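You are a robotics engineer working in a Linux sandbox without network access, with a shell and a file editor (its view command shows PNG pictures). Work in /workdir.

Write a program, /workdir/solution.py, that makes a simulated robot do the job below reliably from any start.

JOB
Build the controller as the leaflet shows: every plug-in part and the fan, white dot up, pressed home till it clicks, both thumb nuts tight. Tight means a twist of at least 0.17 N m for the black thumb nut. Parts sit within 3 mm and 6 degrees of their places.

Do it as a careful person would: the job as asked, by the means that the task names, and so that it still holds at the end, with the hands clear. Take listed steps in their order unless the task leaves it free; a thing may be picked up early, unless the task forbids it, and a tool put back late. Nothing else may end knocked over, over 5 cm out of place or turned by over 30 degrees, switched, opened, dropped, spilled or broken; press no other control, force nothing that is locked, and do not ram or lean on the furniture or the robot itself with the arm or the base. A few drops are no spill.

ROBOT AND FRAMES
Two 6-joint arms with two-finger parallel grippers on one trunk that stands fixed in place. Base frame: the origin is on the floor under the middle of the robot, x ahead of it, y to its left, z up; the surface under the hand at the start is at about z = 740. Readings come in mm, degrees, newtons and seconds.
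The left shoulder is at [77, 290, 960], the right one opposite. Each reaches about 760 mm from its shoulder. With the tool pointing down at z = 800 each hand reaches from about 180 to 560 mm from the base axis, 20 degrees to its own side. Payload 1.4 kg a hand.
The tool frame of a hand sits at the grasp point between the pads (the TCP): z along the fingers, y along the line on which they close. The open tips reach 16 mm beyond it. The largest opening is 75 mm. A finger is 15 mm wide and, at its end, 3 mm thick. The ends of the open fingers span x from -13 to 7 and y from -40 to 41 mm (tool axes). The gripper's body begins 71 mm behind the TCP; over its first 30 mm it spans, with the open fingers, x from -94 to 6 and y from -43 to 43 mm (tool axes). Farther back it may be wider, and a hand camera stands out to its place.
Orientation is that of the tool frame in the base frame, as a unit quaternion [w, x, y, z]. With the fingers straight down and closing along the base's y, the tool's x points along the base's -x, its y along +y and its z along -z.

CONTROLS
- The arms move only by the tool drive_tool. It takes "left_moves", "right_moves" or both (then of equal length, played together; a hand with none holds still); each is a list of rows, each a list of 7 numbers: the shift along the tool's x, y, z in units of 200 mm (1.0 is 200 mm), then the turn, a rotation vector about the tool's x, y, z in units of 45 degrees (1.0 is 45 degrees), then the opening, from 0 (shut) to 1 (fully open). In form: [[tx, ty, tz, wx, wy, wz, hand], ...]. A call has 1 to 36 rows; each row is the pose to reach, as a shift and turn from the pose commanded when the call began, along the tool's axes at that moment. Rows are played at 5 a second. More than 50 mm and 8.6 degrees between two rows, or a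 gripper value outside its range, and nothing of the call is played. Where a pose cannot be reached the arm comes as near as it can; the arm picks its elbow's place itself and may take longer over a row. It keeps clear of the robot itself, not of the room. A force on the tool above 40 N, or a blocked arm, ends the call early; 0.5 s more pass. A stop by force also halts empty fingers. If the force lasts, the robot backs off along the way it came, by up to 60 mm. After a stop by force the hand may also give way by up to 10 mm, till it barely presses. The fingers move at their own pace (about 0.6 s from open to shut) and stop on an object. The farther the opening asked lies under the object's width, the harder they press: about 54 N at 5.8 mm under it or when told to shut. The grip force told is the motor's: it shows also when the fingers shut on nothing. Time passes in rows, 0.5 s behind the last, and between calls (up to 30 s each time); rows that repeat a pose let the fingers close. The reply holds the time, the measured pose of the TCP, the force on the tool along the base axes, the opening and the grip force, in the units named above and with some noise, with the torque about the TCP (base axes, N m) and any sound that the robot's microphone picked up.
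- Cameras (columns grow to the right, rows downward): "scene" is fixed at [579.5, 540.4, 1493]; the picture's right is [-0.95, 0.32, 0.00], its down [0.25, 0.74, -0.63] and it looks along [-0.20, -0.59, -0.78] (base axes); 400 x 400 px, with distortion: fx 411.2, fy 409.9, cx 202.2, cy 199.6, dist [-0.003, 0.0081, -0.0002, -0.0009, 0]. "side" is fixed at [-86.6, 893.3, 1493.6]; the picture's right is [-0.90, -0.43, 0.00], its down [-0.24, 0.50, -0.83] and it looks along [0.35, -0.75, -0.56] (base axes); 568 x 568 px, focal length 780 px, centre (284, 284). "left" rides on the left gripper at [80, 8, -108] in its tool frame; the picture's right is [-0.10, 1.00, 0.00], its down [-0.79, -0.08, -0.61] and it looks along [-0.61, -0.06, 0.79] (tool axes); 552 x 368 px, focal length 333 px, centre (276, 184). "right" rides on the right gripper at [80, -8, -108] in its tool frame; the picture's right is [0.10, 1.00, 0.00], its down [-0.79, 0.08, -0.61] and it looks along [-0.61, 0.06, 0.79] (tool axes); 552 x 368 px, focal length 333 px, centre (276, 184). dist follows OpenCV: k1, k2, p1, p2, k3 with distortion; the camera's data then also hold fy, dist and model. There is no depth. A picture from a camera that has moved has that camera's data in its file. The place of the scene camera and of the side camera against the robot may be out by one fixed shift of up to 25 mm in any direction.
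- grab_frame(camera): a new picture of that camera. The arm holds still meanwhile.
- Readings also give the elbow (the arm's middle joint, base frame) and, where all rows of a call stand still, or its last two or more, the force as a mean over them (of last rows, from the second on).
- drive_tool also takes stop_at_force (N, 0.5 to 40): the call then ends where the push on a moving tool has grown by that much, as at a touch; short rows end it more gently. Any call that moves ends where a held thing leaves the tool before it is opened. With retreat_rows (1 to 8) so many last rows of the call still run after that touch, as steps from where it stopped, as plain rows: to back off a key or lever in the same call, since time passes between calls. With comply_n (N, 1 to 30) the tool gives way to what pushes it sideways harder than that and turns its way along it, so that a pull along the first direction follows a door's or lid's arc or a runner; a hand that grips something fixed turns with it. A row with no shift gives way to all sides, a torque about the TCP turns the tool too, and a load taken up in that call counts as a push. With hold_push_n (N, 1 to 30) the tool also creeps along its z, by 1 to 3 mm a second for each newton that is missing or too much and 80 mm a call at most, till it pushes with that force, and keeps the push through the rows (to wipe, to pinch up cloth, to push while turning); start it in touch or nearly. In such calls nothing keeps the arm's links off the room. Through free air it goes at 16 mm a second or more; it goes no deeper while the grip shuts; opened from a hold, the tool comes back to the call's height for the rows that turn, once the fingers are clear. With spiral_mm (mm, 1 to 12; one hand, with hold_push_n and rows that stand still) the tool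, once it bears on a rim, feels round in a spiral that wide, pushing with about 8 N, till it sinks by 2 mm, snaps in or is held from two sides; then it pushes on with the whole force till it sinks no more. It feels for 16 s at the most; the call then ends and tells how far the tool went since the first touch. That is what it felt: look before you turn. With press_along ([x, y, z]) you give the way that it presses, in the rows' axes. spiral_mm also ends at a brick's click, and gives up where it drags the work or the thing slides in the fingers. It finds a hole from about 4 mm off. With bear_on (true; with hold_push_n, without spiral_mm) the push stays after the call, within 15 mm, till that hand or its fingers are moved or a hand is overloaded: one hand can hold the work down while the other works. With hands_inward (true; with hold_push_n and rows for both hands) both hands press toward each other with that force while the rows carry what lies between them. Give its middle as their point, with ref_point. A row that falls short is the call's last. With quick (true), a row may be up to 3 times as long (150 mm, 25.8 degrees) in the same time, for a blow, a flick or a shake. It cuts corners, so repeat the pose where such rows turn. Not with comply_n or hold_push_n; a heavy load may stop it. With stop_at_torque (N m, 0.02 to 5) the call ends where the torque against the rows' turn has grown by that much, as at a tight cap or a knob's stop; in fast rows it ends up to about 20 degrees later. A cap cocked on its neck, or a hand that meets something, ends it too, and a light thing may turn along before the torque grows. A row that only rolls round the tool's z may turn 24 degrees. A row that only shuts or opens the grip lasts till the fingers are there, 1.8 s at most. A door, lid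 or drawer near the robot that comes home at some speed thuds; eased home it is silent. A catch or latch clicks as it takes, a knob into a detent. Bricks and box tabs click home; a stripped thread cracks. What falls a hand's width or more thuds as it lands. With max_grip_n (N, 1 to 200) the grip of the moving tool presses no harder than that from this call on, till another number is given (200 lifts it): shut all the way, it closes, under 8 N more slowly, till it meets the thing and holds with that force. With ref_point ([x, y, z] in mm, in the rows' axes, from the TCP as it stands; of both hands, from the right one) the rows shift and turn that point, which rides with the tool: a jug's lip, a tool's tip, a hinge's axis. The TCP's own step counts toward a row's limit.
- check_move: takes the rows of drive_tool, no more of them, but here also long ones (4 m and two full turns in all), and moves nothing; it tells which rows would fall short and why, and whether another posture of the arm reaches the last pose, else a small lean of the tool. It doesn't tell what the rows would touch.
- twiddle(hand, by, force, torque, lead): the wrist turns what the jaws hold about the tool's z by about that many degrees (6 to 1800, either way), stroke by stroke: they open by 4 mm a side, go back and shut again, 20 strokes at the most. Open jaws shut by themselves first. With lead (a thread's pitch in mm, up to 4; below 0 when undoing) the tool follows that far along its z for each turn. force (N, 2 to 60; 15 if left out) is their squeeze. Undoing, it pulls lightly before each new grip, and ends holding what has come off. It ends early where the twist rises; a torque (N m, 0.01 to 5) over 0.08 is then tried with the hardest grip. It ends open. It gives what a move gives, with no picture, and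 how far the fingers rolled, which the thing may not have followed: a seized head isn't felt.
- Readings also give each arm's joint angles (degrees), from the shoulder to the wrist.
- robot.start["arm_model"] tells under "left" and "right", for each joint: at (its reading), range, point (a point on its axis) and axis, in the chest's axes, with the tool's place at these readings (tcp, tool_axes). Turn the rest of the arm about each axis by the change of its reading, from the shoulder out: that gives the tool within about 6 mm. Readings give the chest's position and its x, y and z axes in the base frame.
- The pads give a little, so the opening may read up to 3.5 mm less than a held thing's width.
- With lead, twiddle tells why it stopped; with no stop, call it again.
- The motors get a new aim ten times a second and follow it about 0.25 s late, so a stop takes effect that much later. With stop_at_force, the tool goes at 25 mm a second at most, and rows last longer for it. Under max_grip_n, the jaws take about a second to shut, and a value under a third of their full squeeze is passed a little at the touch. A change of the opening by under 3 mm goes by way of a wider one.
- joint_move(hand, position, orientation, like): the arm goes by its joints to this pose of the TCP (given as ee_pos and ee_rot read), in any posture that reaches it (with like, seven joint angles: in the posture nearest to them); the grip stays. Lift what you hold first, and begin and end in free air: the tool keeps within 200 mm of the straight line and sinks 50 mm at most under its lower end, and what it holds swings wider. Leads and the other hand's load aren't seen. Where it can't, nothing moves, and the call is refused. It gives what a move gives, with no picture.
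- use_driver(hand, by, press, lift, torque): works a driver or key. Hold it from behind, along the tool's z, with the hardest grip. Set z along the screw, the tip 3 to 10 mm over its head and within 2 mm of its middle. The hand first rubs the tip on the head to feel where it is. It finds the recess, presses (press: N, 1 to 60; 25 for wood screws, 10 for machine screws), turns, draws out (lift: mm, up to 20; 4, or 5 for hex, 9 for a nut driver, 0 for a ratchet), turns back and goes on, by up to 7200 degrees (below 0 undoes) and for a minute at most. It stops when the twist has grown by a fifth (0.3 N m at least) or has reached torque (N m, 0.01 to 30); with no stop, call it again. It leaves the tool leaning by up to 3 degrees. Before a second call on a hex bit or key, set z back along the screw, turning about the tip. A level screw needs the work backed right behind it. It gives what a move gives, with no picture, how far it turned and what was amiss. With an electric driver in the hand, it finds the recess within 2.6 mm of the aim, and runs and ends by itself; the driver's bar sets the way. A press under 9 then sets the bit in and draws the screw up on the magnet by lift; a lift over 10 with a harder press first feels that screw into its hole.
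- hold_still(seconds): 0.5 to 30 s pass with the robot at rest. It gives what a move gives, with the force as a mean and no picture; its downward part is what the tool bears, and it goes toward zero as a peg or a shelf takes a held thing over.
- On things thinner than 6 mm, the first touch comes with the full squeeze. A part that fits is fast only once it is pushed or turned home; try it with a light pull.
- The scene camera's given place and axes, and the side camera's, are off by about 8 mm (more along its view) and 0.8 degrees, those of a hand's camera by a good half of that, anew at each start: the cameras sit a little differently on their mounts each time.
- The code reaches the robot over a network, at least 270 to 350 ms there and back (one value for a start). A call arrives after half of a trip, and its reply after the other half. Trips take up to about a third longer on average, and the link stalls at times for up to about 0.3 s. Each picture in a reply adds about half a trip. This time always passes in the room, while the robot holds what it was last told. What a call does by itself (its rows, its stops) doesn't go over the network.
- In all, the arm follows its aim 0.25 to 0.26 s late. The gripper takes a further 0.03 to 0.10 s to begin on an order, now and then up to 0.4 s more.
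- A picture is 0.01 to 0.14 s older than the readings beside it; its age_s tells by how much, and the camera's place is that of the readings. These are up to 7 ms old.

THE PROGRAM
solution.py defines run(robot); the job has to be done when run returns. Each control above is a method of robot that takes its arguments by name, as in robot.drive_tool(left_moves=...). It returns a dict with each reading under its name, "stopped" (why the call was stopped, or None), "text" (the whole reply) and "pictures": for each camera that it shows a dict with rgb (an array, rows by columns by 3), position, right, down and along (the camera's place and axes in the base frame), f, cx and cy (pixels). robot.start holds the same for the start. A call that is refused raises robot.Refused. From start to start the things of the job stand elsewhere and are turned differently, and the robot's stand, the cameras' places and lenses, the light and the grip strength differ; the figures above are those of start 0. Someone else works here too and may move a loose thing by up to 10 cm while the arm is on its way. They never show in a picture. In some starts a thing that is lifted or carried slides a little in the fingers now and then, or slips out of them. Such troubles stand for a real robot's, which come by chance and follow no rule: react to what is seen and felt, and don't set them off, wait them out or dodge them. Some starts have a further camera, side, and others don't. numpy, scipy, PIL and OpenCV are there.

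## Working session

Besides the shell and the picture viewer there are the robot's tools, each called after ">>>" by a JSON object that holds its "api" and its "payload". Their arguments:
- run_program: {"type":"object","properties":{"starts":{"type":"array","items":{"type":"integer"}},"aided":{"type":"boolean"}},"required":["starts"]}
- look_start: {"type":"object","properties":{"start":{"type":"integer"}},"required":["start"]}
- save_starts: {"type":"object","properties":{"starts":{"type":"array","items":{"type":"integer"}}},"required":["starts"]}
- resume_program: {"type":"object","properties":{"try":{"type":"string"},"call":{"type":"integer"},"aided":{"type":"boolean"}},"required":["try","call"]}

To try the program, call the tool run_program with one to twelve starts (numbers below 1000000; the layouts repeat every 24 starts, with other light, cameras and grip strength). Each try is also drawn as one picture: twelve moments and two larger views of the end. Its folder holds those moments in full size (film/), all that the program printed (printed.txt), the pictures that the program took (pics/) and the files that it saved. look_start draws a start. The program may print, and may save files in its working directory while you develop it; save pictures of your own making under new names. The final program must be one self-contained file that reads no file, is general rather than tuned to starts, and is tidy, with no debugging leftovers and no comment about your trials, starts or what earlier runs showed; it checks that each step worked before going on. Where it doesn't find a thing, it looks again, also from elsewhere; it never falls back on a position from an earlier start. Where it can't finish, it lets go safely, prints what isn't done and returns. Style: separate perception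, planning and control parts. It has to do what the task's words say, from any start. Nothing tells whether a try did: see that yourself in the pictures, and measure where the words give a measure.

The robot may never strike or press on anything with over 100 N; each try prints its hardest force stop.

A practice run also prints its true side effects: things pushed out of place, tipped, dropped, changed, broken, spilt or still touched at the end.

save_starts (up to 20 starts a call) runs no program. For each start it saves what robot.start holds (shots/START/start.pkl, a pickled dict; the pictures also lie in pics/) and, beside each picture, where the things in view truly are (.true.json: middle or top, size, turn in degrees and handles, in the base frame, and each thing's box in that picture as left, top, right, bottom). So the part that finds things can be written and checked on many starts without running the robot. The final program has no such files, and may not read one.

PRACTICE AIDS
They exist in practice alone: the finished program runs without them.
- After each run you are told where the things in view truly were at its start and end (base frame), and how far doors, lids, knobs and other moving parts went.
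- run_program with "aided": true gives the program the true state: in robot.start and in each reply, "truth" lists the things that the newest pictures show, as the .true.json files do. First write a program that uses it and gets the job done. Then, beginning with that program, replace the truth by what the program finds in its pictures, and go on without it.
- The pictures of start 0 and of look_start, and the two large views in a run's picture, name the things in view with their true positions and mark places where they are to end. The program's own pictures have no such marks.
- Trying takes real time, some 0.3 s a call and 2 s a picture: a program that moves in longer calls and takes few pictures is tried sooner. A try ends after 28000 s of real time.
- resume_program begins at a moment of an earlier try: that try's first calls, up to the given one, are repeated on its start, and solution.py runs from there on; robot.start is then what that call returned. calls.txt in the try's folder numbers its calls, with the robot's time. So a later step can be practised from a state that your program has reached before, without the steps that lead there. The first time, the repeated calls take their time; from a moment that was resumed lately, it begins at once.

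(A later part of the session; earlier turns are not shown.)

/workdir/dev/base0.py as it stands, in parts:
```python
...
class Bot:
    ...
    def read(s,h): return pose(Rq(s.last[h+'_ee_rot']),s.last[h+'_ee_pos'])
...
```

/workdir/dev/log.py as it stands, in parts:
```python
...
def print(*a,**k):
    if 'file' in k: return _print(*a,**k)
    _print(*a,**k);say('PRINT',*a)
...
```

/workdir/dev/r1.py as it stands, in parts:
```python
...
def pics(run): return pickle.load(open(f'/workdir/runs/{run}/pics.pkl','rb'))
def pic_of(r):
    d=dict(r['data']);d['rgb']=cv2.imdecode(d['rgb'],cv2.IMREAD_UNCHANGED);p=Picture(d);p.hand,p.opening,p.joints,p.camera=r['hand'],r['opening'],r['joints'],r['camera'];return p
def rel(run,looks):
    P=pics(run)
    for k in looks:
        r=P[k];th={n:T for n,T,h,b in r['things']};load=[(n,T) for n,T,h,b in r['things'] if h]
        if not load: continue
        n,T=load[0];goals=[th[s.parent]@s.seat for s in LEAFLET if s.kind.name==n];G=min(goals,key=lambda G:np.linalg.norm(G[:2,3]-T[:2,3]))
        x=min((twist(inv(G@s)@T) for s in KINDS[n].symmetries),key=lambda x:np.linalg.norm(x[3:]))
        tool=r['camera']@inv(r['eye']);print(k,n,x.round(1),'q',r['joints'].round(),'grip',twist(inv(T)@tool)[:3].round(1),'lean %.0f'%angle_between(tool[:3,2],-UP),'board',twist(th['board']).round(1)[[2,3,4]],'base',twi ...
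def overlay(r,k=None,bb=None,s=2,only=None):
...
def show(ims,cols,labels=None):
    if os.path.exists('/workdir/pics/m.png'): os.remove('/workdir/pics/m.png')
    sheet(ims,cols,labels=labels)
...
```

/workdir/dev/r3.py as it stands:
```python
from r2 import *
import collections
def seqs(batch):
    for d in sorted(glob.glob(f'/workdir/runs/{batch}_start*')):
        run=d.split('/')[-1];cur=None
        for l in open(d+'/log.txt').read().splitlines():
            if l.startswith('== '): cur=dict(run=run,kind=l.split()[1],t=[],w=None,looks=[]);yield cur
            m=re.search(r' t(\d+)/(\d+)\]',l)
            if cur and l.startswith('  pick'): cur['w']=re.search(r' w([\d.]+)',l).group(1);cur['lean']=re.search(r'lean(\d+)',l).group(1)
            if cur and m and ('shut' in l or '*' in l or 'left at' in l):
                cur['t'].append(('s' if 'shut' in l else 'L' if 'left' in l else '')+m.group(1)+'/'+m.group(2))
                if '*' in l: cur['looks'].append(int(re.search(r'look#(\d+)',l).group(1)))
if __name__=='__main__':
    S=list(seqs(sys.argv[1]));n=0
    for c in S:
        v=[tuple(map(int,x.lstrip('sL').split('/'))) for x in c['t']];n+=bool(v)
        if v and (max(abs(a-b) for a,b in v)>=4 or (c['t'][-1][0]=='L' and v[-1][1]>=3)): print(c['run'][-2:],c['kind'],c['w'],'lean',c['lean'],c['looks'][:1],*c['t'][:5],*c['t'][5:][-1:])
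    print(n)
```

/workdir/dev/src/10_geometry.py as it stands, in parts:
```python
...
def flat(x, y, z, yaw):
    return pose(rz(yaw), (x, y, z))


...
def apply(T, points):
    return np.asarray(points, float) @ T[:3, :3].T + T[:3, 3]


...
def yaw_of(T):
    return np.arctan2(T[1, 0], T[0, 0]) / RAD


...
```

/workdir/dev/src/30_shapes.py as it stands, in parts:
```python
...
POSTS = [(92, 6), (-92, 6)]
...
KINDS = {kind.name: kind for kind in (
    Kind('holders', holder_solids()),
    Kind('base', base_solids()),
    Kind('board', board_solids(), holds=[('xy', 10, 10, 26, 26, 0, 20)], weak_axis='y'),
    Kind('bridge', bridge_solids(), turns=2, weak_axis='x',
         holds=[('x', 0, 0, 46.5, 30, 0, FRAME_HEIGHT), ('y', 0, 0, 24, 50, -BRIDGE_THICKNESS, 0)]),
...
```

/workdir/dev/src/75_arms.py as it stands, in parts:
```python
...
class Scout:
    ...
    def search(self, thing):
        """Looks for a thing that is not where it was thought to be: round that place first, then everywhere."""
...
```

```bash
cd /workdir/dev; cat r1.py r6.py; grep -nE "left at|^== " /workdir/runs/026_start83/log.txt | cut -c1-140 | head -50; head -2 /workdir/runs/026_start83/log.txt
```

```text
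from lib import *
import os
def pics(run): return pickle.load(open(f'/workdir/runs/{run}/pics.pkl','rb'))
def pic_of(r):
    d=dict(r['data']);d['rgb']=cv2.imdecode(d['rgb'],cv2.IMREAD_UNCHANGED);p=Picture(d);p.hand,p.opening,p.joints,p.camera=r['hand'],r['opening'],r['joints'],r['camera'];return p
def rel(run,looks):
    P=pics(run)
    for k in looks:
        r=P[k];th={n:T for n,T,h,b in r['things']};load=[(n,T) for n,T,h,b in r['things'] if h]
        if not load: continue
        n,T=load[0];goals=[th[s.parent]@s.seat for s in LEAFLET if s.kind.name==n];G=min(goals,key=lambda G:np.linalg.norm(G[:2,3]-T[:2,3]))
        x=min((twist(inv(G@s)@T) for s in KINDS[n].symmetries),key=lambda x:np.linalg.norm(x[3:]))
        tool=r['camera']@inv(r['eye']);print(k,n,x.round(1),'q',r['joints'].round(),'grip',twist(inv(T)@tool)[:3].round(1),'lean %.0f'%angle_between(tool[:3,2],-UP),'board',twist(th['board']).round(1)[[2,3,4]],'base',twist(th['base']).round(1)[[2,3,4]])
def overlay(r,k=None,bb=None,s=2,only=None):
    p=pic_of(r);im=cv2.resize((255*(p.rgb/255)**.75).astype(np.uint8),None,fx=s,fy=s,interpolation=cv2.INTER_CUBIC)
    for n,T,h,b in r['things']:
        if only is not None and not(n in only or h and 'load' in only): continue
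        X=inv(r['camera'])@T
        if X[2,3]<40: continue
        o=Outline(p,KINDS[n].shape,X,spacing=3)
        if len(o.points):
            for u in o.locate(X)[1]: cv2.circle(im,tuple(int(v) for v in ((u+.5)*s-.5)*16),12,(255,255,0) if h else (255,0,0),-1,cv2.LINE_AA,4)
    if bb is not None: im=im[int(bb[1]*s):int(bb[3]*s),int(bb[0]*s):int(bb[2]*s)]
    return im
def show(ims,cols,labels=None):
    if os.path.exists('/workdir/pics/m.png'): os.remove('/workdir/pics/m.png')
    sheet(ims,cols,labels=labels)
if __name__=='__main__':
    rel('022_start52',[26,27,28,29,30,45,46,47,48,49,50,55,56,57])
    P=pics('022_start52');show([overlay(P[k],s=1.4) for k in (46,49,56,57)],2)
from r3 import *
L=open('/workdir/runs/022_start52/log.txt').read().splitlines();i=next(i for i,l in enumerate(L) if l.startswith('== fan'));ks=[int(re.search(r'look#(\d+)',l).group(1)) for l in L[i:i+8] if 'look#' in l][:3]
P=pics('022_start52');T=next(T for n,T,h,b in P[ks[-1]]['things'] if n=='fan');m=apply(T,KINDS['fan'].shape.middle)
def cr(r,m,mm,size=300):
    p=pic_of(r);return crop(dict(data=dict(r['data'],rgb=p.rgb.astype(np.uint8)),camera=r['camera']),m,mm,size)
ims=[cr(P[k],m,45) for k in ks]
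Q=pics('022_start53');ims+=[cv2.resize(pic_of(Q[k]).rgb.astype(np.uint8),(450,300)) for k in(96,)]+[cv2.resize(pic_of(Q[k]).rgb.astype(np.uint8),(450,300)) for k in(109,len(Q)-1)]
if __name__=='__main__': show(ims,3)
28:== board c26 t39 cpu22
44:   left at [ 0.4  0.4  0.1  0.  -0.  -0.2] True  [err [ 6.5 -3.5 -0.4] y-1 t0/0]
45:== processor c61 t135 cpu27
56:== processor c83 t172 cpu32
72:   left at [-0.1 -0.4  0.2 -0.9 -0.9 -0.1] True  [err [ 6.3 -4.2 -0.5] y-0 t1/0]
73:== driver c121 t240 cpu37
85:   left at [ 0.1  0.2 -0.4  0.2 -0.1  0.1] True  [err [ 6.8 -3.2 -1.1] y-1 t0/0]
86:== driver c147 t286 cpu42
98:   left at [-0.2  0.2 -0.4  0.6  0.4 -0.3] True  [err [ 6.  -4.1 -1. ] y-0 t1/1]
99:== driver c169 t327 cpu45
112:   left at [ 0.1  0.8 -0.4 -0.   0.   0.2] True  [err [ 5.5 -2.9 -1. ] y-1 t0/0]
113:== fuse c195 t378 cpu48
126:   left at [-0.  -0.8 -0.7 -0.1  0.1  0.9] True  [err [ 4.8 -3.6 -0.1] y-0 t0/0]
127:== relay c220 t420 cpu52
140:   left at [ 0.   0.1 -0.5 -0.1 -0.3  0. ] True  [err [ 5.6 -4.3 -0.8] y-1 t0/1]
141:== terminal c248 t474 cpu56
155:   left at [-0.4 -0.7 -0.3  0.2 -0.1 -0.9] True  [err [ 4.9 -3.6 -0.6] y-1 t0/1]
156:== terminal c277 t518 cpu60
169:== terminal c303 t568 cpu65
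180:== terminal c323 t603 cpu70
196:   left at [-0.3 -0.5 -0.1  0.3 -0.  -0.4] True  [err [ 4.6 -3.7 -0.4] y-0 t0/1]
197:== spacer c357 t673 cpu74
221:   left at [ 0.7 -0.   0.2  0.1  0.  -0.4] True  [err [ 4.8 -4.5 -0.1] y0 t0/0]
222:== spacer c397 t769 cpu83
236:   left at [-0.2  0.3  0.2 -0.  -0.1 -0. ] True  [err [ 8.  -3.6  0.2] y0 t0/0]
237:== bridge c420 t815 cpu87
255:   left at [-0.4  0.1  1.4 -0.1 -0.   0.3] True  [err [ 6.3 -4.3  0.9] y-1 t0/0]
256:== nut c452 t898 cpu90
311:== nut c602 t1187 cpu109
352:== nut c728 t1403 cpu124
eye left [-1.3  -4.12 -4.76 -0.06  0.16  0.39]
eye right [ 0.91 -1.5   3.28 -0.15  0.03  0.09]
```

```bash
cd /workdir/dev; timeout 200 python3 -c "
from r1 import *
P=pics('026_start83')
rel('026_start83',[94,99,100,101,102,104,119,120,138,139])
for k in (95,99,101,119):
    print(k,[(n,(apply(T,KINDS[n].shape.middle)-min((np.array(x['centre']) for x in P[k]['truth'] if n in x['name']),key=lambda c:np.linalg.norm(c-T[:3,3]),default=np.zeros(3))).round(1).tolist(),round(yaw_of(T),2)) for n,T,h,b in P[k]['things'] if n in('base','board','bridge') or h])
print([(x['name'],x['centre'],x['yaw']) for x in P[99]['truth']])
show([cv2.resize(pic_of(P[99]).rgb.astype(np.uint8),None,fx=1.6,fy=1.6),overlay(P[99],s=1.6),overlay(P[101],s=4,bb=(150,130,370,277)),overlay(P[119],s=4,bb=(150,130,370,277))],2)
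"
```

```text
94 bridge [ 0.7 -0.3 19.2  0.  -0.4  0.2] q [ 51.  54.  56.  61.  83. -39.] grip [-2.4  0.1  9.3] lean 10 board [766.7  -0.1   0.1] base [755.8  -0.2   0.3]
99 nut [ 1.7  1.5 15.6  0.2 -0.2  4.8] q [  48.   34.   89.   56.   89. -108.] grip [-0.8  0.  21.9] lean 0 board [766.8  -0.1   0.1] base [755.8  -0.2   0.2]
100 nut [-0.6  1.  15.6  0.2 -0.2  5.1] q [  48.   34.   89.   56.   89. -108.] grip [-0.8  0.  21.9] lean 0 board [766.8  -0.1   0.1] base [755.8  -0.2   0.2]
101 nut [-1.3  0.  18.3 -0.2 -0.   4.9] q [  48.   34.   89.   56.   89. -108.] grip [-0.8  0.  21.9] lean 0 board [766.8  -0.1   0.1] base [755.8  -0.2   0.2]
102 nut [-0.7 -0.3 16.8 -0.1 -0.2  5.1] q [  48.   34.   89.   56.   89. -108.] grip [-0.8  0.  21.9] lean 0 board [766.8  -0.1   0.1] base [755.8  -0.2   0.2]
104 nut [-1.1 -1.  17.7 -0.1 -0.4  4.9] q [  48.   35.   88.   56.   89. -108.] grip [-0.8  0.  21.9] lean 0 board [766.8  -0.1   0.2] base [755.8  -0.2   0.2]
119 nut [-1.3  1.5 16.7  0.1 -0.1 -0.5] q [  48.   35.   87.   57.   90. -103.] grip [-0.   0.  24.8] lean 0 board [767.   -0.1   0.2] base [755.8  -0.2   0.1]
120 nut [ 0.1  0.1 16.6  0.1 -0.3  0.2] q [  48.   35.   87.   57.   90. -103.] grip [-0.   0.  24.8] lean 0 board [767.   -0.    0.3] base [755.8  -0.2   0.1]
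138 nut [-1.5  0.4 16.6  0.2 -0.1 -0.1] q [  48.   35.   88.   57.   89. -103.] grip [ 0.7 -0.  19.4] lean 1 board [767.   -0.2   0.2] base [755.8  -0.5   0.2]
139 nut [-0.5  2.1 17.3  0.2 -0.1  0.1] q [  48.   35.   88.   57.   89. -103.] grip [ 0.7 -0.  19.4] lean 1 board [767.1  -0.2   0.2] base [755.8  -0.4   0.2]
95 [('board', [6.5, -4.6, -0.1], np.float64(-91.01)), ('base', [6.2, -3.8, -0.4], np.float64(-90.96)), ('bridge', [6.3, -4.3, 0.9], np.float64(89.32))]
99 [('board', [6.4, -5.0, -0.0], np.float64(-90.77)), ('base', [8.3, -4.1, -0.4], np.float64(-90.65)), ('bridge', [6.2, -4.1, 0.5], np.float64(89.26)), ('nut', [3.4, -3.7, -1.4], np.float64(154.13))]
101 [('board', [6.4, -4.9, -0.0], np.float64(-90.82)), ('base', [8.4, -4.2, -0.4], np.float64(-90.71)), ('bridge', [6.2, -4.0, 0.4], np.float64(89.27)), ('nut', [3.7, -4.0, -1.8], np.float64(154.2))]
119 [('board', [5.5, -4.9, 0.2], np.float64(-90.83)), ('base', [7.6, -4.1, -0.4], np.float64(-90.74)), ('bridge', [5.2, -3.7, 0.1], np.float64(89.27)), ('nut', [3.0, -4.1, 0.8], np.float64(148.72))]
[('grey controller base', [361.0, 77.0, 788.0], -90.0), ('green main board', [361.0, 78.0, 776.0], -90.0), ('white spacer', [367.0, -15.0, 789.0], -157.0), ('white spacer', [367.0, 169.0, 789.0], 113.0), ('grey fan bridge', [367.0, 77.0, 816.0], -90.0), ('processor module', [395.0, 122.0, 777.0], -90.0), ('purple driver module', [330.0, 144.0, 778.0], -90.0), ('purple driver module', [330.0, 108.0, 778.0], -90.0), ('purple driver module', [329.0, 72.0, 778.0], -90.0), ('yellow relay', [397.0, 25.0, 779.0], 90.0), ('red fuse', [363.0, 23.0, 777.0], -90.0), ('orange terminal', [325.0, 34.0, 779.0], -91.0), ('orange terminal', [325.0, -2.0, 779.0], 89.0), ('black thumb nut', [270.0, -190.0, 747.0], -82.0), ('black thumb nut',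 [369.0, -16.0, 838.0], 161.0), ('black fan', [418.0, -217.0, 759.0], -19.0)]
```

View /workdir/pics/m.png

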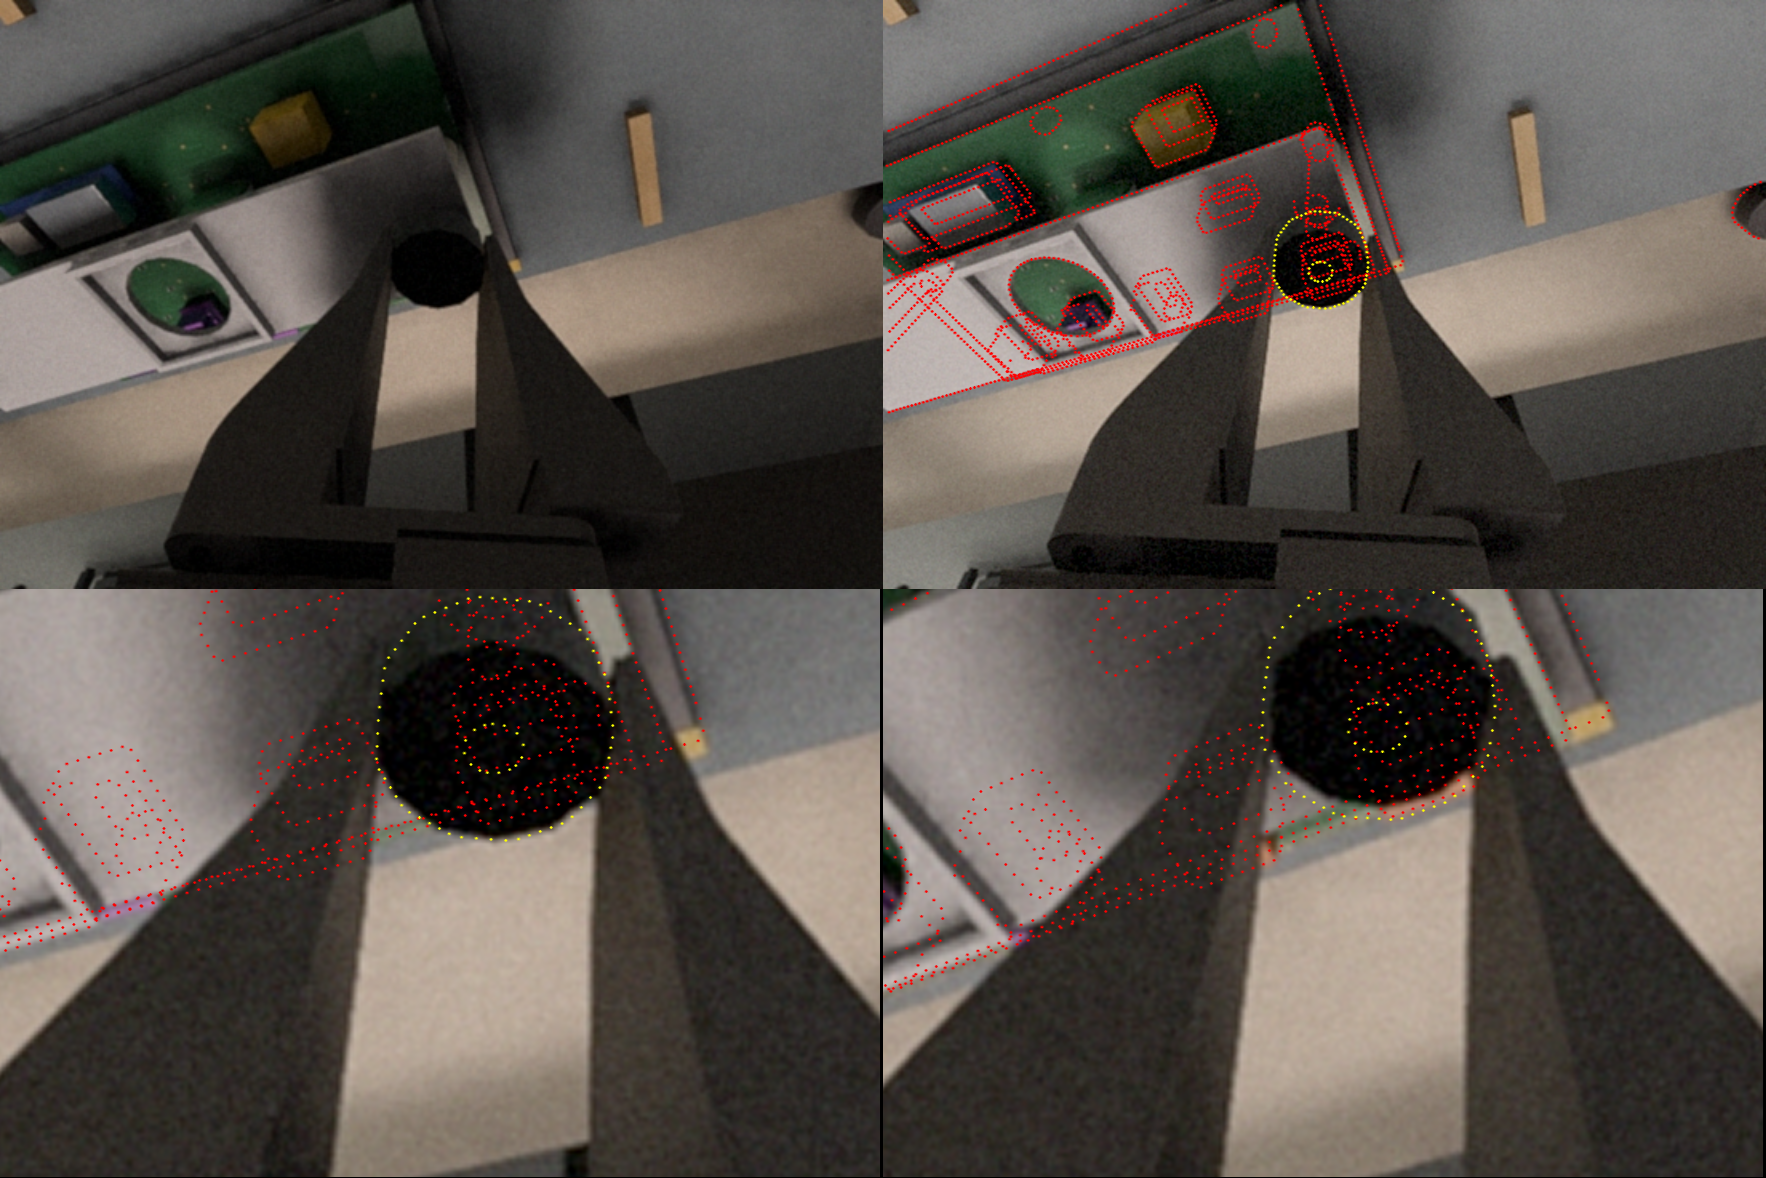

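```bash
cd /workdir/dev; cat > u3.py <<'EOF'
# per on-post step: trials needed, believed heights, and the error of the load against the post as each landmark has it
from r1 import *
for run in sorted(glob.glob('/workdir/runs/02[46]_start*')):
    L=open(run+'/log.txt').read().splitlines();P=pics(os.path.basename(run));starts=[i for i,l in enumerate(L) if l.startswith('== ')]+[len(L)]
    for a,b in zip(starts,starts[1:]):
        kind=L[a].split()[1]
        if kind not in sys.argv[1:] or not any('final=True' in l for l in L[a:b]): continue
        looks=[int(re.search(r'look#(\d+)',l).group(1)) for l in L[a:b] if 'look#' in l and '*' in l]
        hs=[float(re.search(r'\[([^\]]*)\]',l).group(1).split()[2]) for l in L[a:b] if l.strip().startswith('push4')]
        if not looks or not hs: continue
        r=P[looks[0]];th={n:T for n,T,h,bb in r['things']};n,T=[(n,T) for n,T,h,bb in r['things'] if h][0]
        def true(n,near):
            c=[x for x in r['truth'] if n in x['name'].replace('fan bridge','bridge')]
            return min(c,key=lambda x:np.linalg.norm(np.array(x['centre'])-near)) if c else None
        x=true(n,T[:3,3]);tb=true('base',T[:3,3])
        if not x or not tb: continue
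        e=apply(T,KINDS[n].shape.middle)-x['centre'];B=flat(0,0,0,tb['yaw']);B[:3,3]=tb['centre']-B[:3,:3]@KINDS['base'].shape.middle
        post=min(POSTS,key=lambda p:np.linalg.norm(apply(th['base'],[*p,0])[:2]-T[:2,3]));tp=apply(B,[*post,60])
        out=[]
        for m,pts in (('base',[[*post,60]]),('board',[[*post,49]]),('bridge',[[92,0,0],[-92,0,0]])):
            if m=='bridge' and kind!='nut': continue
            q=min(apply(th[m],pts),key=lambda q:np.linalg.norm(q[:2]-T[:2,3]));out.append(f'{m} {np.linalg.norm((q-tp-e)[:2]):.1f}')
        print(run[-2:],kind,'looks',len(looks),'pushes',len(hs),' '.join(out),'h',hs[0],min(hs[:-1] or hs) if len(hs)<3 else sorted(hs)[len(hs)//2],hs[-1])
EOF
timeout 500 python3 u3.py nut spacer
```

```text
60 spacer looks 2 pushes 2 base 1.2 board 1.0 h 32.0 32.0 -0.1
60 spacer looks 6 pushes 6 base 1.1 board 0.7 h 60.3 60.3 0.4
60 nut looks 4 pushes 4 base 0.1 board 0.3 bridge 0.6 h 13.6 13.6 7.0
60 nut looks 1 pushes 1 base 0.6 board 0.4 bridge 0.3 h 6.2 6.2 6.2
61 spacer looks 2 pushes 2 base 1.3 board 1.7 h 13.2 13.2 -0.6
61 spacer looks 4 pushes 18 base 0.7 board 0.2 h 45.1 45.1 -1.3
61 nut looks 2 pushes 2 base 1.4 board 1.8 bridge 0.2 h 13.1 13.1 6.7
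61 nut looks 4 pushes 4 base 1.4 board 1.9 bridge 2.0 h 12.8 12.8 6.0
62 spacer looks 1 pushes 3 base 1.4 board 0.7 h 45.1 16.2 -0.5
62 spacer looks 10 pushes 23 base 3.0 board 1.0 h 62.0 16.3 3.4
62 nut looks 4 pushes 5 base 1.3 board 5.8 bridge 0.7 h 15.0 8.5 7.9
62 nut looks 4 pushes 5 base 2.5 board 1.3 bridge 2.3 h 5.0 19.9 24.1
63 spacer looks 2 pushes 4 base 0.4 board 0.5 h 46.5 46.5 0.6
63 spacer looks 13 pushes 36 base 2.6 board 2.7 h 63.4 49.3 3.1
63 nut looks 3 pushes 1 base 0.7 board 0.5 bridge 0.5 h 6.7 6.7 6.7
63 nut looks 2 pushes 1 base 0.2 board 0.7 bridge 0.4 h 6.5 6.5 6.5
64 spacer looks 3 pushes 3 base 0.6 board 1.5 h 60.2 31.8 0.3
64 spacer looks 7 pushes 18 base 0.1 board 1.5 h 45.7 45.9 0.7
64 nut looks 1 pushes 1 base 0.6 board 1.8 bridge 1.4 h 6.1 6.1 6.1
64 nut looks 2 pushes 1 base 0.4 board 1.3 bridge 0.8 h 5.6 5.6 5.6
65 spacer looks 2 pushes 10 base 3.8 board 4.8 h 44.7 20.5 1.0
65 spacer looks 3 pushes 5 base 2.0 board 2.1 h 60.9 47.0 0.7
65 nut looks 1 pushes 1 base 1.3 board 0.4 bridge 0.2 h 6.5 6.5 6.5
65 nut looks 2 pushes 1 base 0.4 board 1.4 bridge 1.1 h 6.3 6.3 6.3
66 spacer looks 6 pushes 11 base 1.1 board 1.2 h 61.9 47.5 1.0
66 spacer looks 1 pushes 5 base 0.7 board 0.4 h 46.6 46.3 0.3
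66 nut looks 1 pushes 1 base 0.4 board 0.7 bridge 0.7 h 7.6 7.6 7.6
66 nut looks 1 pushes 1 base 0.2 board 0.3 bridge 1.0 h 7.3 7.3 7.3
67 spacer looks 4 pushes 14 base 0.2 board 0.5 h 47.2 46.5 1.8
67 spacer looks 3 pushes 12 base 1.3 board 1.1 h 46.2 46.4 0.4
67 nut looks 2 pushes 1 base 1.5 board 0.8 bridge 1.2 h 7.6 7.6 7.6
67 nut looks 1 pushes 5 base 0.9 board 0.6 bridge 1.5 h 4.7 -5.3 -5.4
68 spacer looks 2 pushes 9 base 0.7 board 1.3 h 46.1 45.8 -0.7
68 spacer looks 2 pushes 5 base 2.2 board 2.3 h 59.5 59.5 1.7
68 nut looks 2 pushes 1 base 0.7 board 0.1 bridge 1.2 h 6.9 6.9 6.9
68 nut looks 1 pushes 1 base 1.3 board 1.0 bridge 0.9 h 5.8 5.8 5.8
69 spacer looks 4 pushes 17 base 0.5 board 0.9 h 46.9 46.7 0.5
69 spacer looks 1 pushes 5 base 0.9 board 0.9 h 46.6 45.6 0.2
69 nut looks 2 pushes 2 base 0.5 board 1.0 bridge 0.6 h 13.0 13.0 6.7
69 nut looks 1 pushes 1 base 0.8 board 0.5 bridge 0.5 h 6.8 6.8 6.8
70 spacer looks 1 pushes 2 base 1.5 board 0.9 h 31.3 31.3 -0.6
70 spacer looks 2 pushes 2 base 2.2 board 1.5 h 11.5 11.5 -4.1
70 nut looks 15 pushes 12 base 0.7 board 1.3 bridge 1.6 h 14.0 13.2 6.2
70 nut looks 1 pushes 1 base 1.1 board 1.6 bridge 1.9 h 6.1 6.1 6.1
71 spacer looks 2 pushes 2 base 0.5 board 0.9 h 3.2 3.2 0.1
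71 spacer looks 1 pushes 2 base 0.9 board 0.3 h 10.9 10.9 -0.7
71 nut looks 2 pushes 1 base 0.9 board 0.3 bridge 0.7 h 7.8 7.8 7.8
71 nut looks 1 pushes 1 base 0.5 board 0.2 bridge 0.2 h 5.2 5.2 5.2
72 spacer looks 1 pushes 3 base 0.2 board 1.1 h 46.9 20.9 0.5
72 spacer looks 2 pushes 2 base 1.3 board 2.2 h 32.0 32.0 0.0
72 nut looks 5 pushes 4 base 0.9 board 1.3 bridge 0.9 h 12.3 12.0 6.0
72 nut looks 2 pushes 1 base 0.3 board 2.1 bridge 1.1 h 7.5 7.5 7.5
73 spacer looks 2 pushes 3 base 0.5 board 0.9 h 41.3 18.4 0.6
73 spacer looks 21 pushes 21 base 2.9 board 3.2 h 63.1 63.1 -24.0
73 spacer looks 2 pushes 3 base 0.7 board 0.9 h 39.4 6.3 0.1
73 nut looks 1 pushes 1 base 0.8 board 0.6 bridge 0.4 h 7.2 7.2 7.2
73 nut looks 1 pushes 1 base 1.5 board 1.3 bridge 1.1 h 6.2 6.2 6.2
74 spacer looks 1 pushes 3 base 1.1 board 1.2 h 34.9 6.4 0.0
74 spacer looks 3 pushes 16 base 1.2 board 0.3 h 45.7 45.3 -1.1
74 nut looks 2 pushes 1 base 0.8 board 0.1 bridge 0.7 h 6.8 6.8 6.8
74 nut looks 2 pushes 1 base 0.6 board 0.4 bridge 0.5 h 6.8 6.8 6.8
76 spacer looks 2 pushes 7 base 1.2 board 1.3 h 45.5 44.9 -0.7
76 spacer looks 1 pushes 2 base 0.3 board 0.4 h 22.2 22.2 -1.0
76 nut looks 1 pushes 1 base 1.6 board 1.0 bridge 1.5 h 7.2 7.2 7.2
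76 nut looks 2 pushes 1 base 0.5 board 1.7 bridge 1.0 h 7.0 7.0 7.0
77 spacer looks 2 pushes 2 base 0.7 board 0.8 h 32.6 32.6 -0.1
77 spacer looks 3 pushes 10 base 0.4 board 0.2 h 46.2 46.2 0.7
77 nut looks 3 pushes 1 base 0.8 board 1.4 bridge 0.5 h 6.8 6.8 6.8
77 nut looks 4 pushes 2 base 2.1 board 0.9 bridge 0.7 h 14.0 14.0 7.3
78 spacer looks 2 pushes 2 base 0.2 board 0.1 h 5.1 5.1 -0.5
78 spacer looks 2 pushes 9 base 2.2 board 2.4 h 46.4 46.3 -0.4
78 nut looks 1 pushes 1 base 0.6 board 0.8 bridge 0.8 h 6.7 6.7 6.7
78 nut looks 1 pushes 1 base 0.5 board 0.8 bridge 0.7 h 5.6 5.6 5.6
79 spacer looks 11 pushes 14 base 3.2 board 4.2 h 59.1 58.6 1.3
79 spacer looks 3 pushes 11 base 1.5 board 1.8 h 46.2 46.2 0.2
79 nut looks 2 pushes 1 base 0.3 board 0.7 bridge 1.1 h 6.0 6.0 6.0
79 nut looks 1 pushes 1 base 0.9 board 0.5 bridge 1.3 h 5.9 5.9 5.9
81 spacer looks 1 pushes 4 base 1.1 board 1.2 h 58.2 50.5 -1.7
81 spacer looks 2 pushes 6 base 1.5 board 1.8 h 46.0 46.0 0.2
81 nut looks 1 pushes 1 base 1.4 board 0.8 bridge 0.9 h 6.0 6.0 6.0
81 nut looks 17 pushes 18 base 3.6 board 3.2 bridge 2.8 h 12.8 12.5 -65.7
81 nut looks 5 pushes 4 base 2.5 board 2.0 bridge 3.7 h 13.2 13.2 6.7
82 spacer looks 6 pushes 18 base 0.2 board 0.3 h 59.7 45.6 -0.7
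82 spacer looks 21 pushes 34 base 0.9 board 0.9 h 59.7 47.5 -25.3
82 spacer looks 1 pushes 2 base 1.7 board 1.8 h 22.9 22.9 -0.4
82 nut looks 2 pushes 1 base 0.8 board 1.0 bridge 1.1 h 6.6 6.6 6.6
82 nut looks 2 pushes 1 base 0.7 board 0.6 bridge 1.0 h 7.0 7.0 7.0
83 spacer looks 3 pushes 10 base 0.9 board 0.8 h 47.5 47.5 1.2
83 spacer looks 1 pushes 2 base 0.4 board 0.2 h 34.5 34.5 0.8
83 nut looks 17 pushes 28 base 4.0 board 1.8 bridge 1.5 h 12.4 11.7 -66.9
83 nut looks 16 pushes 15 base 3.5 board 1.1 bridge 0.9 h 14.3 13.9 -75.9
83 nut looks 2 pushes 4 base 2.0 board 0.8 bridge 0.4 h 11.3 11.1 10.7
```

```bash
cd /workdir/runs; awk '/^== spacer/{n++} n==2' 026_start82/log.txt | cut -c1-130 | head -75; echo; awk '/^== nut/{n++} n==2' 026_start81/log.txt | cut -c1-130 | head -32;  echo; awk '/^== spacer/{n++} n==2' 026_start73/log.txt | cut -c1-130 | head -32
```

```text
== spacer c575 t1189 cpu108
   look#116 c578 l  
   look#117 c580 l hol94 
   identify spacer [371. 253. 763.] -> [371. 253. 762.] merit 0.94 tilt 0
  enter spacer [371. 253. 762.] m1.13  [err [  4.  -11.    0.2] y0 t0/0]
  pick c580 left final=True w14.0 at[369. 250. 785.] lean20 q[ 12.  22. 126.  27. 112.  67.] grasp[-3.1  0.  45.3] open8
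   look#118 c582 l spa74 
   close w12.2
   shut w12.2 off [0.  0.5 0.2]  [err [  3.9 -11.5   0.3] y0 t0/0]
   look#119 c591 l *spa44 bas80 boa91 bri81 nut74  [err [ -4.1 -12.1   0.9] y0 t1/0]
   look#120 c595 l *spa47 bas82 boa90 bri78 nut78  [err [ -5.1 -12.4   0.9] y0 t0/1]
    push4 c598 [ 0.9  0.2 59.7]  F[ 0 -1  9] Tz0.02 w12.2  max 41 N
    push4 c599 [ 1.   0.5 60.2]  F[-2  3  2] Tz-0.01 w12.2  max 41 N
   look#121 c606 l *spa46 bas81 boa90 bri79 nut83  [err [ -5.3 -11.5   1.4] y0 t0/1]
   look#122 c608 l *spa50 bas81 boa90 bri80 nut78  [err [ -4.7 -11.9   1. ] y0 t1/1]
    push4 c611 [-0.8 -1.  46.6]  F[0 0 8] Tz0.0 w12.2  max 41 N
    push4 c612 [-0.8 -0.8 46.8]  F[0 1 6] Tz0.01 w12.2  max 41 N
    push4 c613 [-0.8 -0.5 46.9]  F[-2  2  1] Tz0.02 w12.2  max 41 N
    push4 c614 [-0.6 -1.  46.7]  F[0 1 7] Tz-0.05 w12.2  max 41 N
    push4 c615 [-0.8 -0.1 46.8]  F[-3  2  2] Tz0.0 w12.2  max 41 N
    push4 c616 [-0.1 -0.8 46.9]  F[-2  2  3] Tz0.0 w12.2  max 41 N
    push4 c617 [-1.1 -0.2 46.8]  F[0 0 7] Tz-0.03 w12.2  max 41 N
   look#123 c621 l *spa53 bas73 boa85/20 bri74 nut84  [err [ -6.  -11.7   2.5] y0 t1/0]
   look#124 c623 l *spa51 bas80 boa91 bri77 nut88  [err [ -5.9 -10.5   2.1] y0 t1/1]
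   look#125 c625 l *spa54 bas81 boa91 bri81 nut78  [err [ -6.2 -10.4   2.7] y0 t0/1]
    push4 c627 [ 1.5 -0.4 61.7]  F[-2  2  1] Tz-0.01 w12.2  max 41 N
   look#126 c630 l *spa55 bas75/13 boa89 bri79 nut87  [err [ -5.6 -10.7   2.3] y0 t0/2]
   look#127 c632 l *spa50 bas81 boa92 bri77 nut77  [err [ -6.  -10.3   2.2] y0 t0/2]
    push4 c633 [ 0.5  0.3 61.5]  F[-1  0  7] Tz-0.03 w12.2  max 41 N
   look#128 c637 l *spa51 bas77 boa84/17 bri75 nut74  [err [ -5.8 -11.8   2.5] y0 t1/1]
    push4 c640 [-1.  -1.8 61.5]  F[0 0 3] Tz-0.02 w12.2  max 41 N
   look#129 c643 l *spa53 bas79 boa91 bri75 nut87  [err [ -5.3 -11.3   2.3] y0 t0/2]
    push4 c646 [ 1.5 -1.1 61.8]  F[-1  1  4] Tz0.0 w12.2  max 41 N
   look#130 c649 l *spa54 bas78 boa91 bri79 nut84  [err [ -5.6 -10.    2.2] y0 t0/1]
    push4 c652 [-2.2  0.  61.3]  F[ 1 -1  8] Tz0.01 w12.2  max 41 N
   look#131 c658 l *spa55 bas67/11 boa81/20 bri77 nut78  [err [ -5.5 -12.1   2.2] y0 t0/1]
    push4 c660 [-0.9 -2.4 47.6]  F[-3  2  2] Tz0.01 w12.2  max 41 N
    push4 c661 [-0.9 -2.4 47.4]  F[1 0 7] Tz-0.01 w12.2  max 41 N
    push4 c662 [-0.7 -2.2 47.9]  F[-1  1  2] Tz0.0 w12.2  max 41 N
    push4 c663 [-1.1 -1.8 47.8]  F[-2  3  2] Tz0.01 w12.2  max 41 N
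    push4 c664 [-0.9 -2.1 47.5]  F[1 0 7] Tz0.0 w12.2  max 41 N
    push4 c665 [-0.8 -1.9 47.9]  F[0 2 1] Tz0.01 w12.2  max 41 N
    push4 c666 [-0.3 -2.6 47.4]  F[0 0 7] Tz0.0 w12.2  max 41 N
   look#132 c672 l *spa55 bas75/11 boa90 bri79 nut84  [err [ -6.1 -11.    2.4] y0 t0/1]
    push4 c675 [ 2.   1.5 61.3]  F[0 0 7] Tz0.0 w12.2  max 41 N
   look#133 c680 l *spa53 bas80 boa91 bri81 nut75  [err [ -6.  -10.6   2.3] y0 t1/1]
    push4 c683 [-2.6 -1.7 47.3]  F[-3  2  1] Tz-0.02 w12.2  max 41 N
    push4 c684 [-2.9 -1.6 46.8]  F[-1  0  8] Tz0.02 w12.2  max 41 N
    push4 c685 [-2.1 -1.7 47. ]  F[-2  2  2] Tz-0.04 w12.2  max 41 N
    push4 c686 [-2.  -1.8 46.6]  F[-1  1  7] Tz-0.02 w12.2  max 41 N
    push4 c687 [-2.2 -1.5 46.8]  F[1 2 8] Tz-0.01 w12.2  max 41 N
    push4 c688 [-2.3 -1.4 47.1]  F[-3  3  3] Tz-0.03 w12.2  max 41 N
    push4 c689 [-2.3 -1.5 46.9]  F[-1  1  8] Tz-0.03 w12.2  max 41 N
   look#134 c696 l *spa54 bas70 boa89 bri78 nut87  [err [ -5.6 -11.2   2. ] y0 t0/1]
   look#135 c698 l *spa51 bas72 boa90 bri77 nut85  [err [ -6.  -11.    2.7] y0 t0/1]
    push4 c701 [ 1.6 -1.6 62.1]  F[0 0 3] Tz-0.01 w12.2  max 41 N
   look#136 c704 l *spa55 bas73/14 boa89 bri79 nut77  [err [ -5.6 -10.6   2.1] y0 t0/2]
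    push4 c707 [-0.1  0.7 61.8]  F[-1 -1  4] Tz0.02 w12.2  max 41 N
   look#137 c712 l *spa54 bas85 boa90 bri78 nut80  [err [ -6.3 -10.7   2.2] y0 t1/1]
    push4 c715 [-0.5 -1.  61. ]  F[0 0 8] Tz-0.02 w12.2  max 41 N
   look#138 c722 l *spa52 boa89 bas77 bri79 nut79  [err [ -6.6 -10.7   1.8] y0 t0/2]
    push4 c725 [ 1.9 -0.  61.6]  F[-2  2  1] Tz-0.04 w11.9  max 41 N
PRINT Trying again: the spacer did not go onto the posts.
   look#139 c729 l *spa70  [err [  2.  -11.9   2.9] y0 t0/1]
    push4 c731 [-295.3  -63.1  -25.3]  F[-2  1  5] Tz0.04 w11.9  max 41 N

== nut c470 t971 cpu94
   look#90 c472 r fan84 
   look#91 c474 r  
   identify nut [ 471. -360.  756.] -> [ 471. -360.  757.] merit 1.98 tilt 1
  enter nut [ 471. -361.  756.] m1.98  [err [ -8.1 -14.5   0.2] y0 t0/0]
  pick c474 right final=True w23.7 at[ 471. -361.  772.] lean0 q[ -1.  46.  90.  43.  91. -74.] grasp[ 0.   0.  22.8] open8
   look#92 c476 r nut92 
   close w23.9
   shut w23.9 off [ 0.3  0.3 -0.4]  [err [ -8.3 -13.8   0.3] y0 t0/0]
   look#93 c487 r *nut58 bas87/17 boa68 bri41  [err [  2.5 -10.1   0.5] y0 t1/0]
   look#94 c489 r *nut56 bas82 boa71 bri40  [err [ 3.2 -9.8  1.1] y0 t1/1]
    push4 c492 [-1.3 -1.2 12.8]  F[ 0 -1  2] Tz0.02 w23.9  
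   look#95 c495 r *nut54 bas96 boa79 bri44  [err [  3.3 -10.2   0.9] y0 t0/1]
    push4 c498 [-1.3 -1.  12.1]  F[0 1 8] Tz-0.04 w23.9  
    push4 c499 [-0.8 -0.7 12.8]  F[0 0 4] Tz0.0 w23.9  
   look#96 c502 r *nut54 bas88 boa75 bri43  [err [  3.9 -10.3   0.7] y0 t0/0]
    push4 c505 [-0.1 -0.1 12.6]  F[-1 -1  4] Tz-0.01 w23.9  
   look#97 c509 r *nut55 bas85 boa80 bri44  [err [  4.  -10.5   0.6] y0 t0/1]
    push4 c512 [ 0.2 -0.  12.1]  F[-1  1  8] Tz-0.02 w23.9  
    push4 c513 [ 0.2 -0.  12.3]  F[ 0 -1  2] Tz0.01 w23.9  
   look#98 c518 r *nut53 bas78 boa75 bri39  [err [  4.2 -10.1   0.1] y0 t0/1]
    push4 c521 [-1.7 -2.1 12.7]  F[0 0 7] Tz-0.01 w23.9  
   look#99 c525 r *nut57 bas72/14 boa65 bri40  [err [ 4.  -9.8  0.5] y0 t0/0]
   look#100 c527 r *nut51 bas94 boa79 bri41  [err [  4.3 -10.    0.7] y0 t0/1]
    push4 c530 [ 1.7 -1.4 12.6]  F[0 0 3] Tz-0.02 w23.9  
   look#101 c534 r *nut52 bas88 boa80 bri43  [err [  4.5 -10.6   1.1] y0 t0/0]
    push4 c537 [-2.9  1.7 12.2]  F[-1 -1  3] Tz0.0 w23.6  
    push4 c538 [-2.2  1.5 12.5]  F[0 0 6] Tz-0.01 w23.6  
   look#102 c545 r *nut54 bas88 boa70 bri41  [err [  3.4 -10.3   0.9] y0 t0/0]
    push4 c546 [ 0.2 -2.3 12.8]  F[ 0 -1  3] Tz-0.04 w23.6  
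   look#103 c550 r *nut50 bas93 boa78 bri42  [err [  3.5 -10.    0.6] y0 t0/0]
    push4 c553 [ 0.9  0.7 12.3]  F[0 0 6] Tz0.04 w23.6  

== spacer c321 t650 cpu71
   look#75 c323 r  
   look#76 c325 r  
   identify spacer [358. 180. 762.] -> [347. 186. 762.] merit 1.36 tilt 0
  enter spacer [347. 186. 762.] m1.36  [err [11.6  1.6  0.3] y0 t0/0]
  pick c325 left final=True w14.0 at[347. 188. 786.] lean15 q[ 22.  22. 126.  29.  76. -67.] grasp[-2.3  0.  45.7] open8
   look#77 c328 l hol94 spa62 boa89 bas81 
   close w12.2
   shut w12.2 off [ 0.7 -0.1 -0.3]  [err [10.2  1.3  0.3] y0 t0/0]
   look#78 c339 l *spa67 bas83 boa90/11 bri69 nut84  [err [10.2  3.9  2.8] y0 t1/0]
   look#79 c343 l *spa70 bas85 boa91/9 bri67 nut83  [err [10.2  3.7  3.2] y0 t0/1]
    push4 c346 [ 0.9  0.4 63.1]  F[0 0 6] Tz0.0 w12.2  
   look#80 c349 l *spa70 bas76 boa91 bri67 nut78  [err [10.   3.4  3.7] y0 t0/1]
    push4 c352 [-0.4  0.6 63.5]  F[-1  2  2] Tz0.0 w12.2  
   look#81 c355 l *spa68 bas76 boa87/11 bri60 nut73  [err [10.3  2.5  2.8] y0 t0/1]
    push4 c358 [-0.  -0.5 63.4]  F[0 0 8] Tz0.01 w12.2  
   look#82 c361 l *spa66 bas75/16 boa93/15 bri63 nut81  [err [10.2  3.9  3. ] y0 t0/1]
   look#83 c363 l *spa67 bas79 boa94 bri65 nut79  [err [10.3  3.9  3.9] y0 t0/1]
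    push4 c366 [ 0.7  0.  63.8]  F[0 1 2] Tz0.0 w12.2  
   look#84 c371 l *spa70 bas87 boa91 bri70 nut68  [err [10.2  3.9  3.6] y0 t0/1]
    push4 c372 [-1.4 -0.7 63.6]  F[ 0 -1  5] Tz0.0 w12.2  
   look#85 c376 l *spa71 bas83 boa93 bri70 nut81  [err [10.1  3.9  3.9] y0 t0/1]
    push4 c379 [ 0.8 -0.9 63.3]  F[0 1 6] Tz0.0 w12.2  
   look#86 c382 l *spa68 bas81/12 boa91/12 bri65 nut87  [err [10.9  4.3  3.3] y0 t1/1]
   look#87 c384 l *spa67 bas87 boa91 bri61 nut82  [err [10.1  3.7  3.3] y0 t1/2]
    push4 c387 [ 0.3  2.2 63.5]  F[-2  2  1] Tz0.01 w12.2  
   look#88 c391 l *spa66 bas77 boa89/17 bri62 nut84  [err [10.3  3.3  3.5] y0 t0/1]
   look#89 c393 l *spa69 bas84 boa91/10 bri64 nut87  [err [10.2  3.   3.4] y0 t0/1]
    push4 c396 [-0.6 -3.  62.9]  F[-1  1  7] Tz-0.01 w12.2  
   look#90 c400 l *spa70 bas77 boa94 bri72 nut78  [err [10.1  3.6  3.1] y0 t0/1]
    push4 c403 [ 2.1  0.3 63.2]  F[-1  0  4] Tz0.01 w12.2  
   look#91 c407 l *spa69 bas83 boa90 bri66 nut87  [err [10.1  3.9  3.6] y0 t0/1]
```

```bash
cd /workdir; grep -n "spiral" dev/t*.py dev/src_old/*.py | cut -c1-220 | head; for f in runs/01[0-9]*/solution.py; do echo $f $(grep -c spiral $f); done; grep -h "push25" runs/026_start7[24]/log.txt | cut -c1-230 | head -12; grep -n "spiral" runs/01[1-5]*/solution.py | cut -c1-200 | head -20
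```

```text
dev/t5.py:68:        hand.line(tool(64));hand.push(-UP,10,spiral_mm=4);s.report('spiral',hand,board,base.pose@seat)
dev/t5.py:81:            hand.line(tool(8));hand.push(-UP,25,spiral_mm=3);s.report('spiral',hand,th,goal()@tr.leave)
dev/t6.py:35:        hand.push(5,spiral_mm=2) if k else hand.push(4,[np.eye(4)]*10)
dev/t6.py:42:    th,G,hand,tr=mount('fan',shift(0,6,57.8),25,10);hand.push(25,spiral_mm=3);s.report('spiral',hand,th,G);leave(th,G,hand,tr)
dev/t7.py:23:            T=shift(*off)@tool(17.5);hand.line(T);hand.settle(T,1.5);hand.push(5,spiral_mm=4);s.report('spiral',hand,th,G@pose(rz(hi)))
runs/010_start0/solution.py 3
runs/011_start0/solution.py 2
runs/012_start0/solution.py 0
runs/013_start0/solution.py 0
runs/013_start7/solution.py 0
runs/014_start0/solution.py 1
runs/015_start0/solution.py 2
runs/016_start0/solution.py 2
runs/017_start0/solution.py 0
runs/018_start0/solution.py 0
runs/019_start26/solution.py 1
runs/019_start30/solution.py 1
runs/019_start32/solution.py 1
runs/019_start33/solution.py 1
runs/019_start34/solution.py 1
runs/019_start36/solution.py 1
runs/019_start42/solution.py 1
runs/019_start43/solution.py 1
runs/019_start45/solution.py 1
runs/019_start46/solution.py 1
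    push25 c86 [-1.3  0.3 -0.9] y0.4 F[-1  1  2] Tz0.0 w16.8  5 (left hand): it sank and bears again, or is held from two sides [0.3, 0.3, -5.0] heard: snap
    push25 c109 [-1.1  0.4 -1.3] y0.3 F[ 2 -2  7] Tz-0.03 w16.9  5 (left hand): it sank and bears again, or is held from two sides [0.4, -0.2, -5.3] heard: snap
    push25 c133 [ 0.9 -2.2 -0.4] y-0.4 F[1 0 2] Tz-0.02 w13.0  5 (left hand): it sank and bears again, or is held from two sides [-0.2, 0.0, -4.9] heard: snap
    push25 c156 [-1.1  2.9 -1.6] y0.2 F[0 0 2] Tz0.01 w14.6  5 (left hand): it sank and bears again, or is held from two sides [0.7, -0.1, -5.1] heard: snap
    push25 c185 [ 2.9  1.7 -1.6] y0.5 F[1 4 7] Tz0.0 w5.0  5 (right hand): it sank and bears again, or is held from two sides [-0.2, 0.1, -5.5] heard: snap
    push25 c210 [-0.2  0.4 -0.7] y-0.2 F[0 0 4] Tz0.0 w18.0  5 (right hand): it sank and bears again, or is held from two sides [0.0, 0.1, -4.8] heard: snap
    push25 c240 [ 0.4 -0.9 -1.8] y0.2 F[-1  2  3] Tz0.03 w12.0  5 (left hand): it sank and bears again, or is held from two sides [-0.1, -0.3, -4.3] heard: snap
    push25 c267 [ 0.7  0.3 -2. ] y0.1 F[0 2 7] Tz-0.03 w11.9  5 (right hand): it sank and bears again, or is held from two sides [-0.2, 0.4, -5.0] heard: snap
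    push25 c569 [-0.  -0.3 -1.8] y0.0 F[5 1 7] Tz-0.01 w39.0  5 (right hand): it sank and bears again, or is held from two sides [-1.0, 0.4, -1.9] heard: snap
    push25 c148 [-3.  -2.2 -0.4] y0.2 F[-1  0  4] Tz-0.02 w16.8  5 (right hand): it sank and bears again, or is held from two sides [-0.1, 0.6, -4.9] heard: snap
    push25 c177 [-2.1 -0.1 -1.4] y0.0 F[0 0 4] Tz0.01 w17.0  5 (left hand): it sank and bears again, or is held from two sides [0.1, -0.2, -3.6] heard: snap
    push25 c203 [-3.6 -0.   3.8] y0.4 F[-1 -2  9] Tz0.01 w16.8  [0.2, 0.9, 0.0]
runs/011_start0/solution.py:1300:        hand.push(5,spiral_mm=2) if k else hand.push(4,[np.eye(4)]*10)
runs/011_start0/solution.py:1307:    th,G,hand,tr=mount('fan',shift(0,6,57.8),25,10);hand.push(25,spiral_mm=3);s.report('spiral',hand,th,G);leave(th,G,hand,tr)
runs/014_start0/solution.py:1187:        if self.play(aims, hold_push_n=force, press_along=along.tolist(), **options) and 'spiral_mm' not in options:
runs/015_start0/solution.py:1187:        if self.play(aims, hold_push_n=force, press_along=along.tolist(), **options) and 'spiral_mm' not in options:
runs/015_start0/solution.py:1312:                T=shift(*off)@tool(17.5);hand.line(T);hand.settle(T,1);hand.push(6,spiral_mm=4);s.report('spiral',hand,th,G@pose(rz(hi)))
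```

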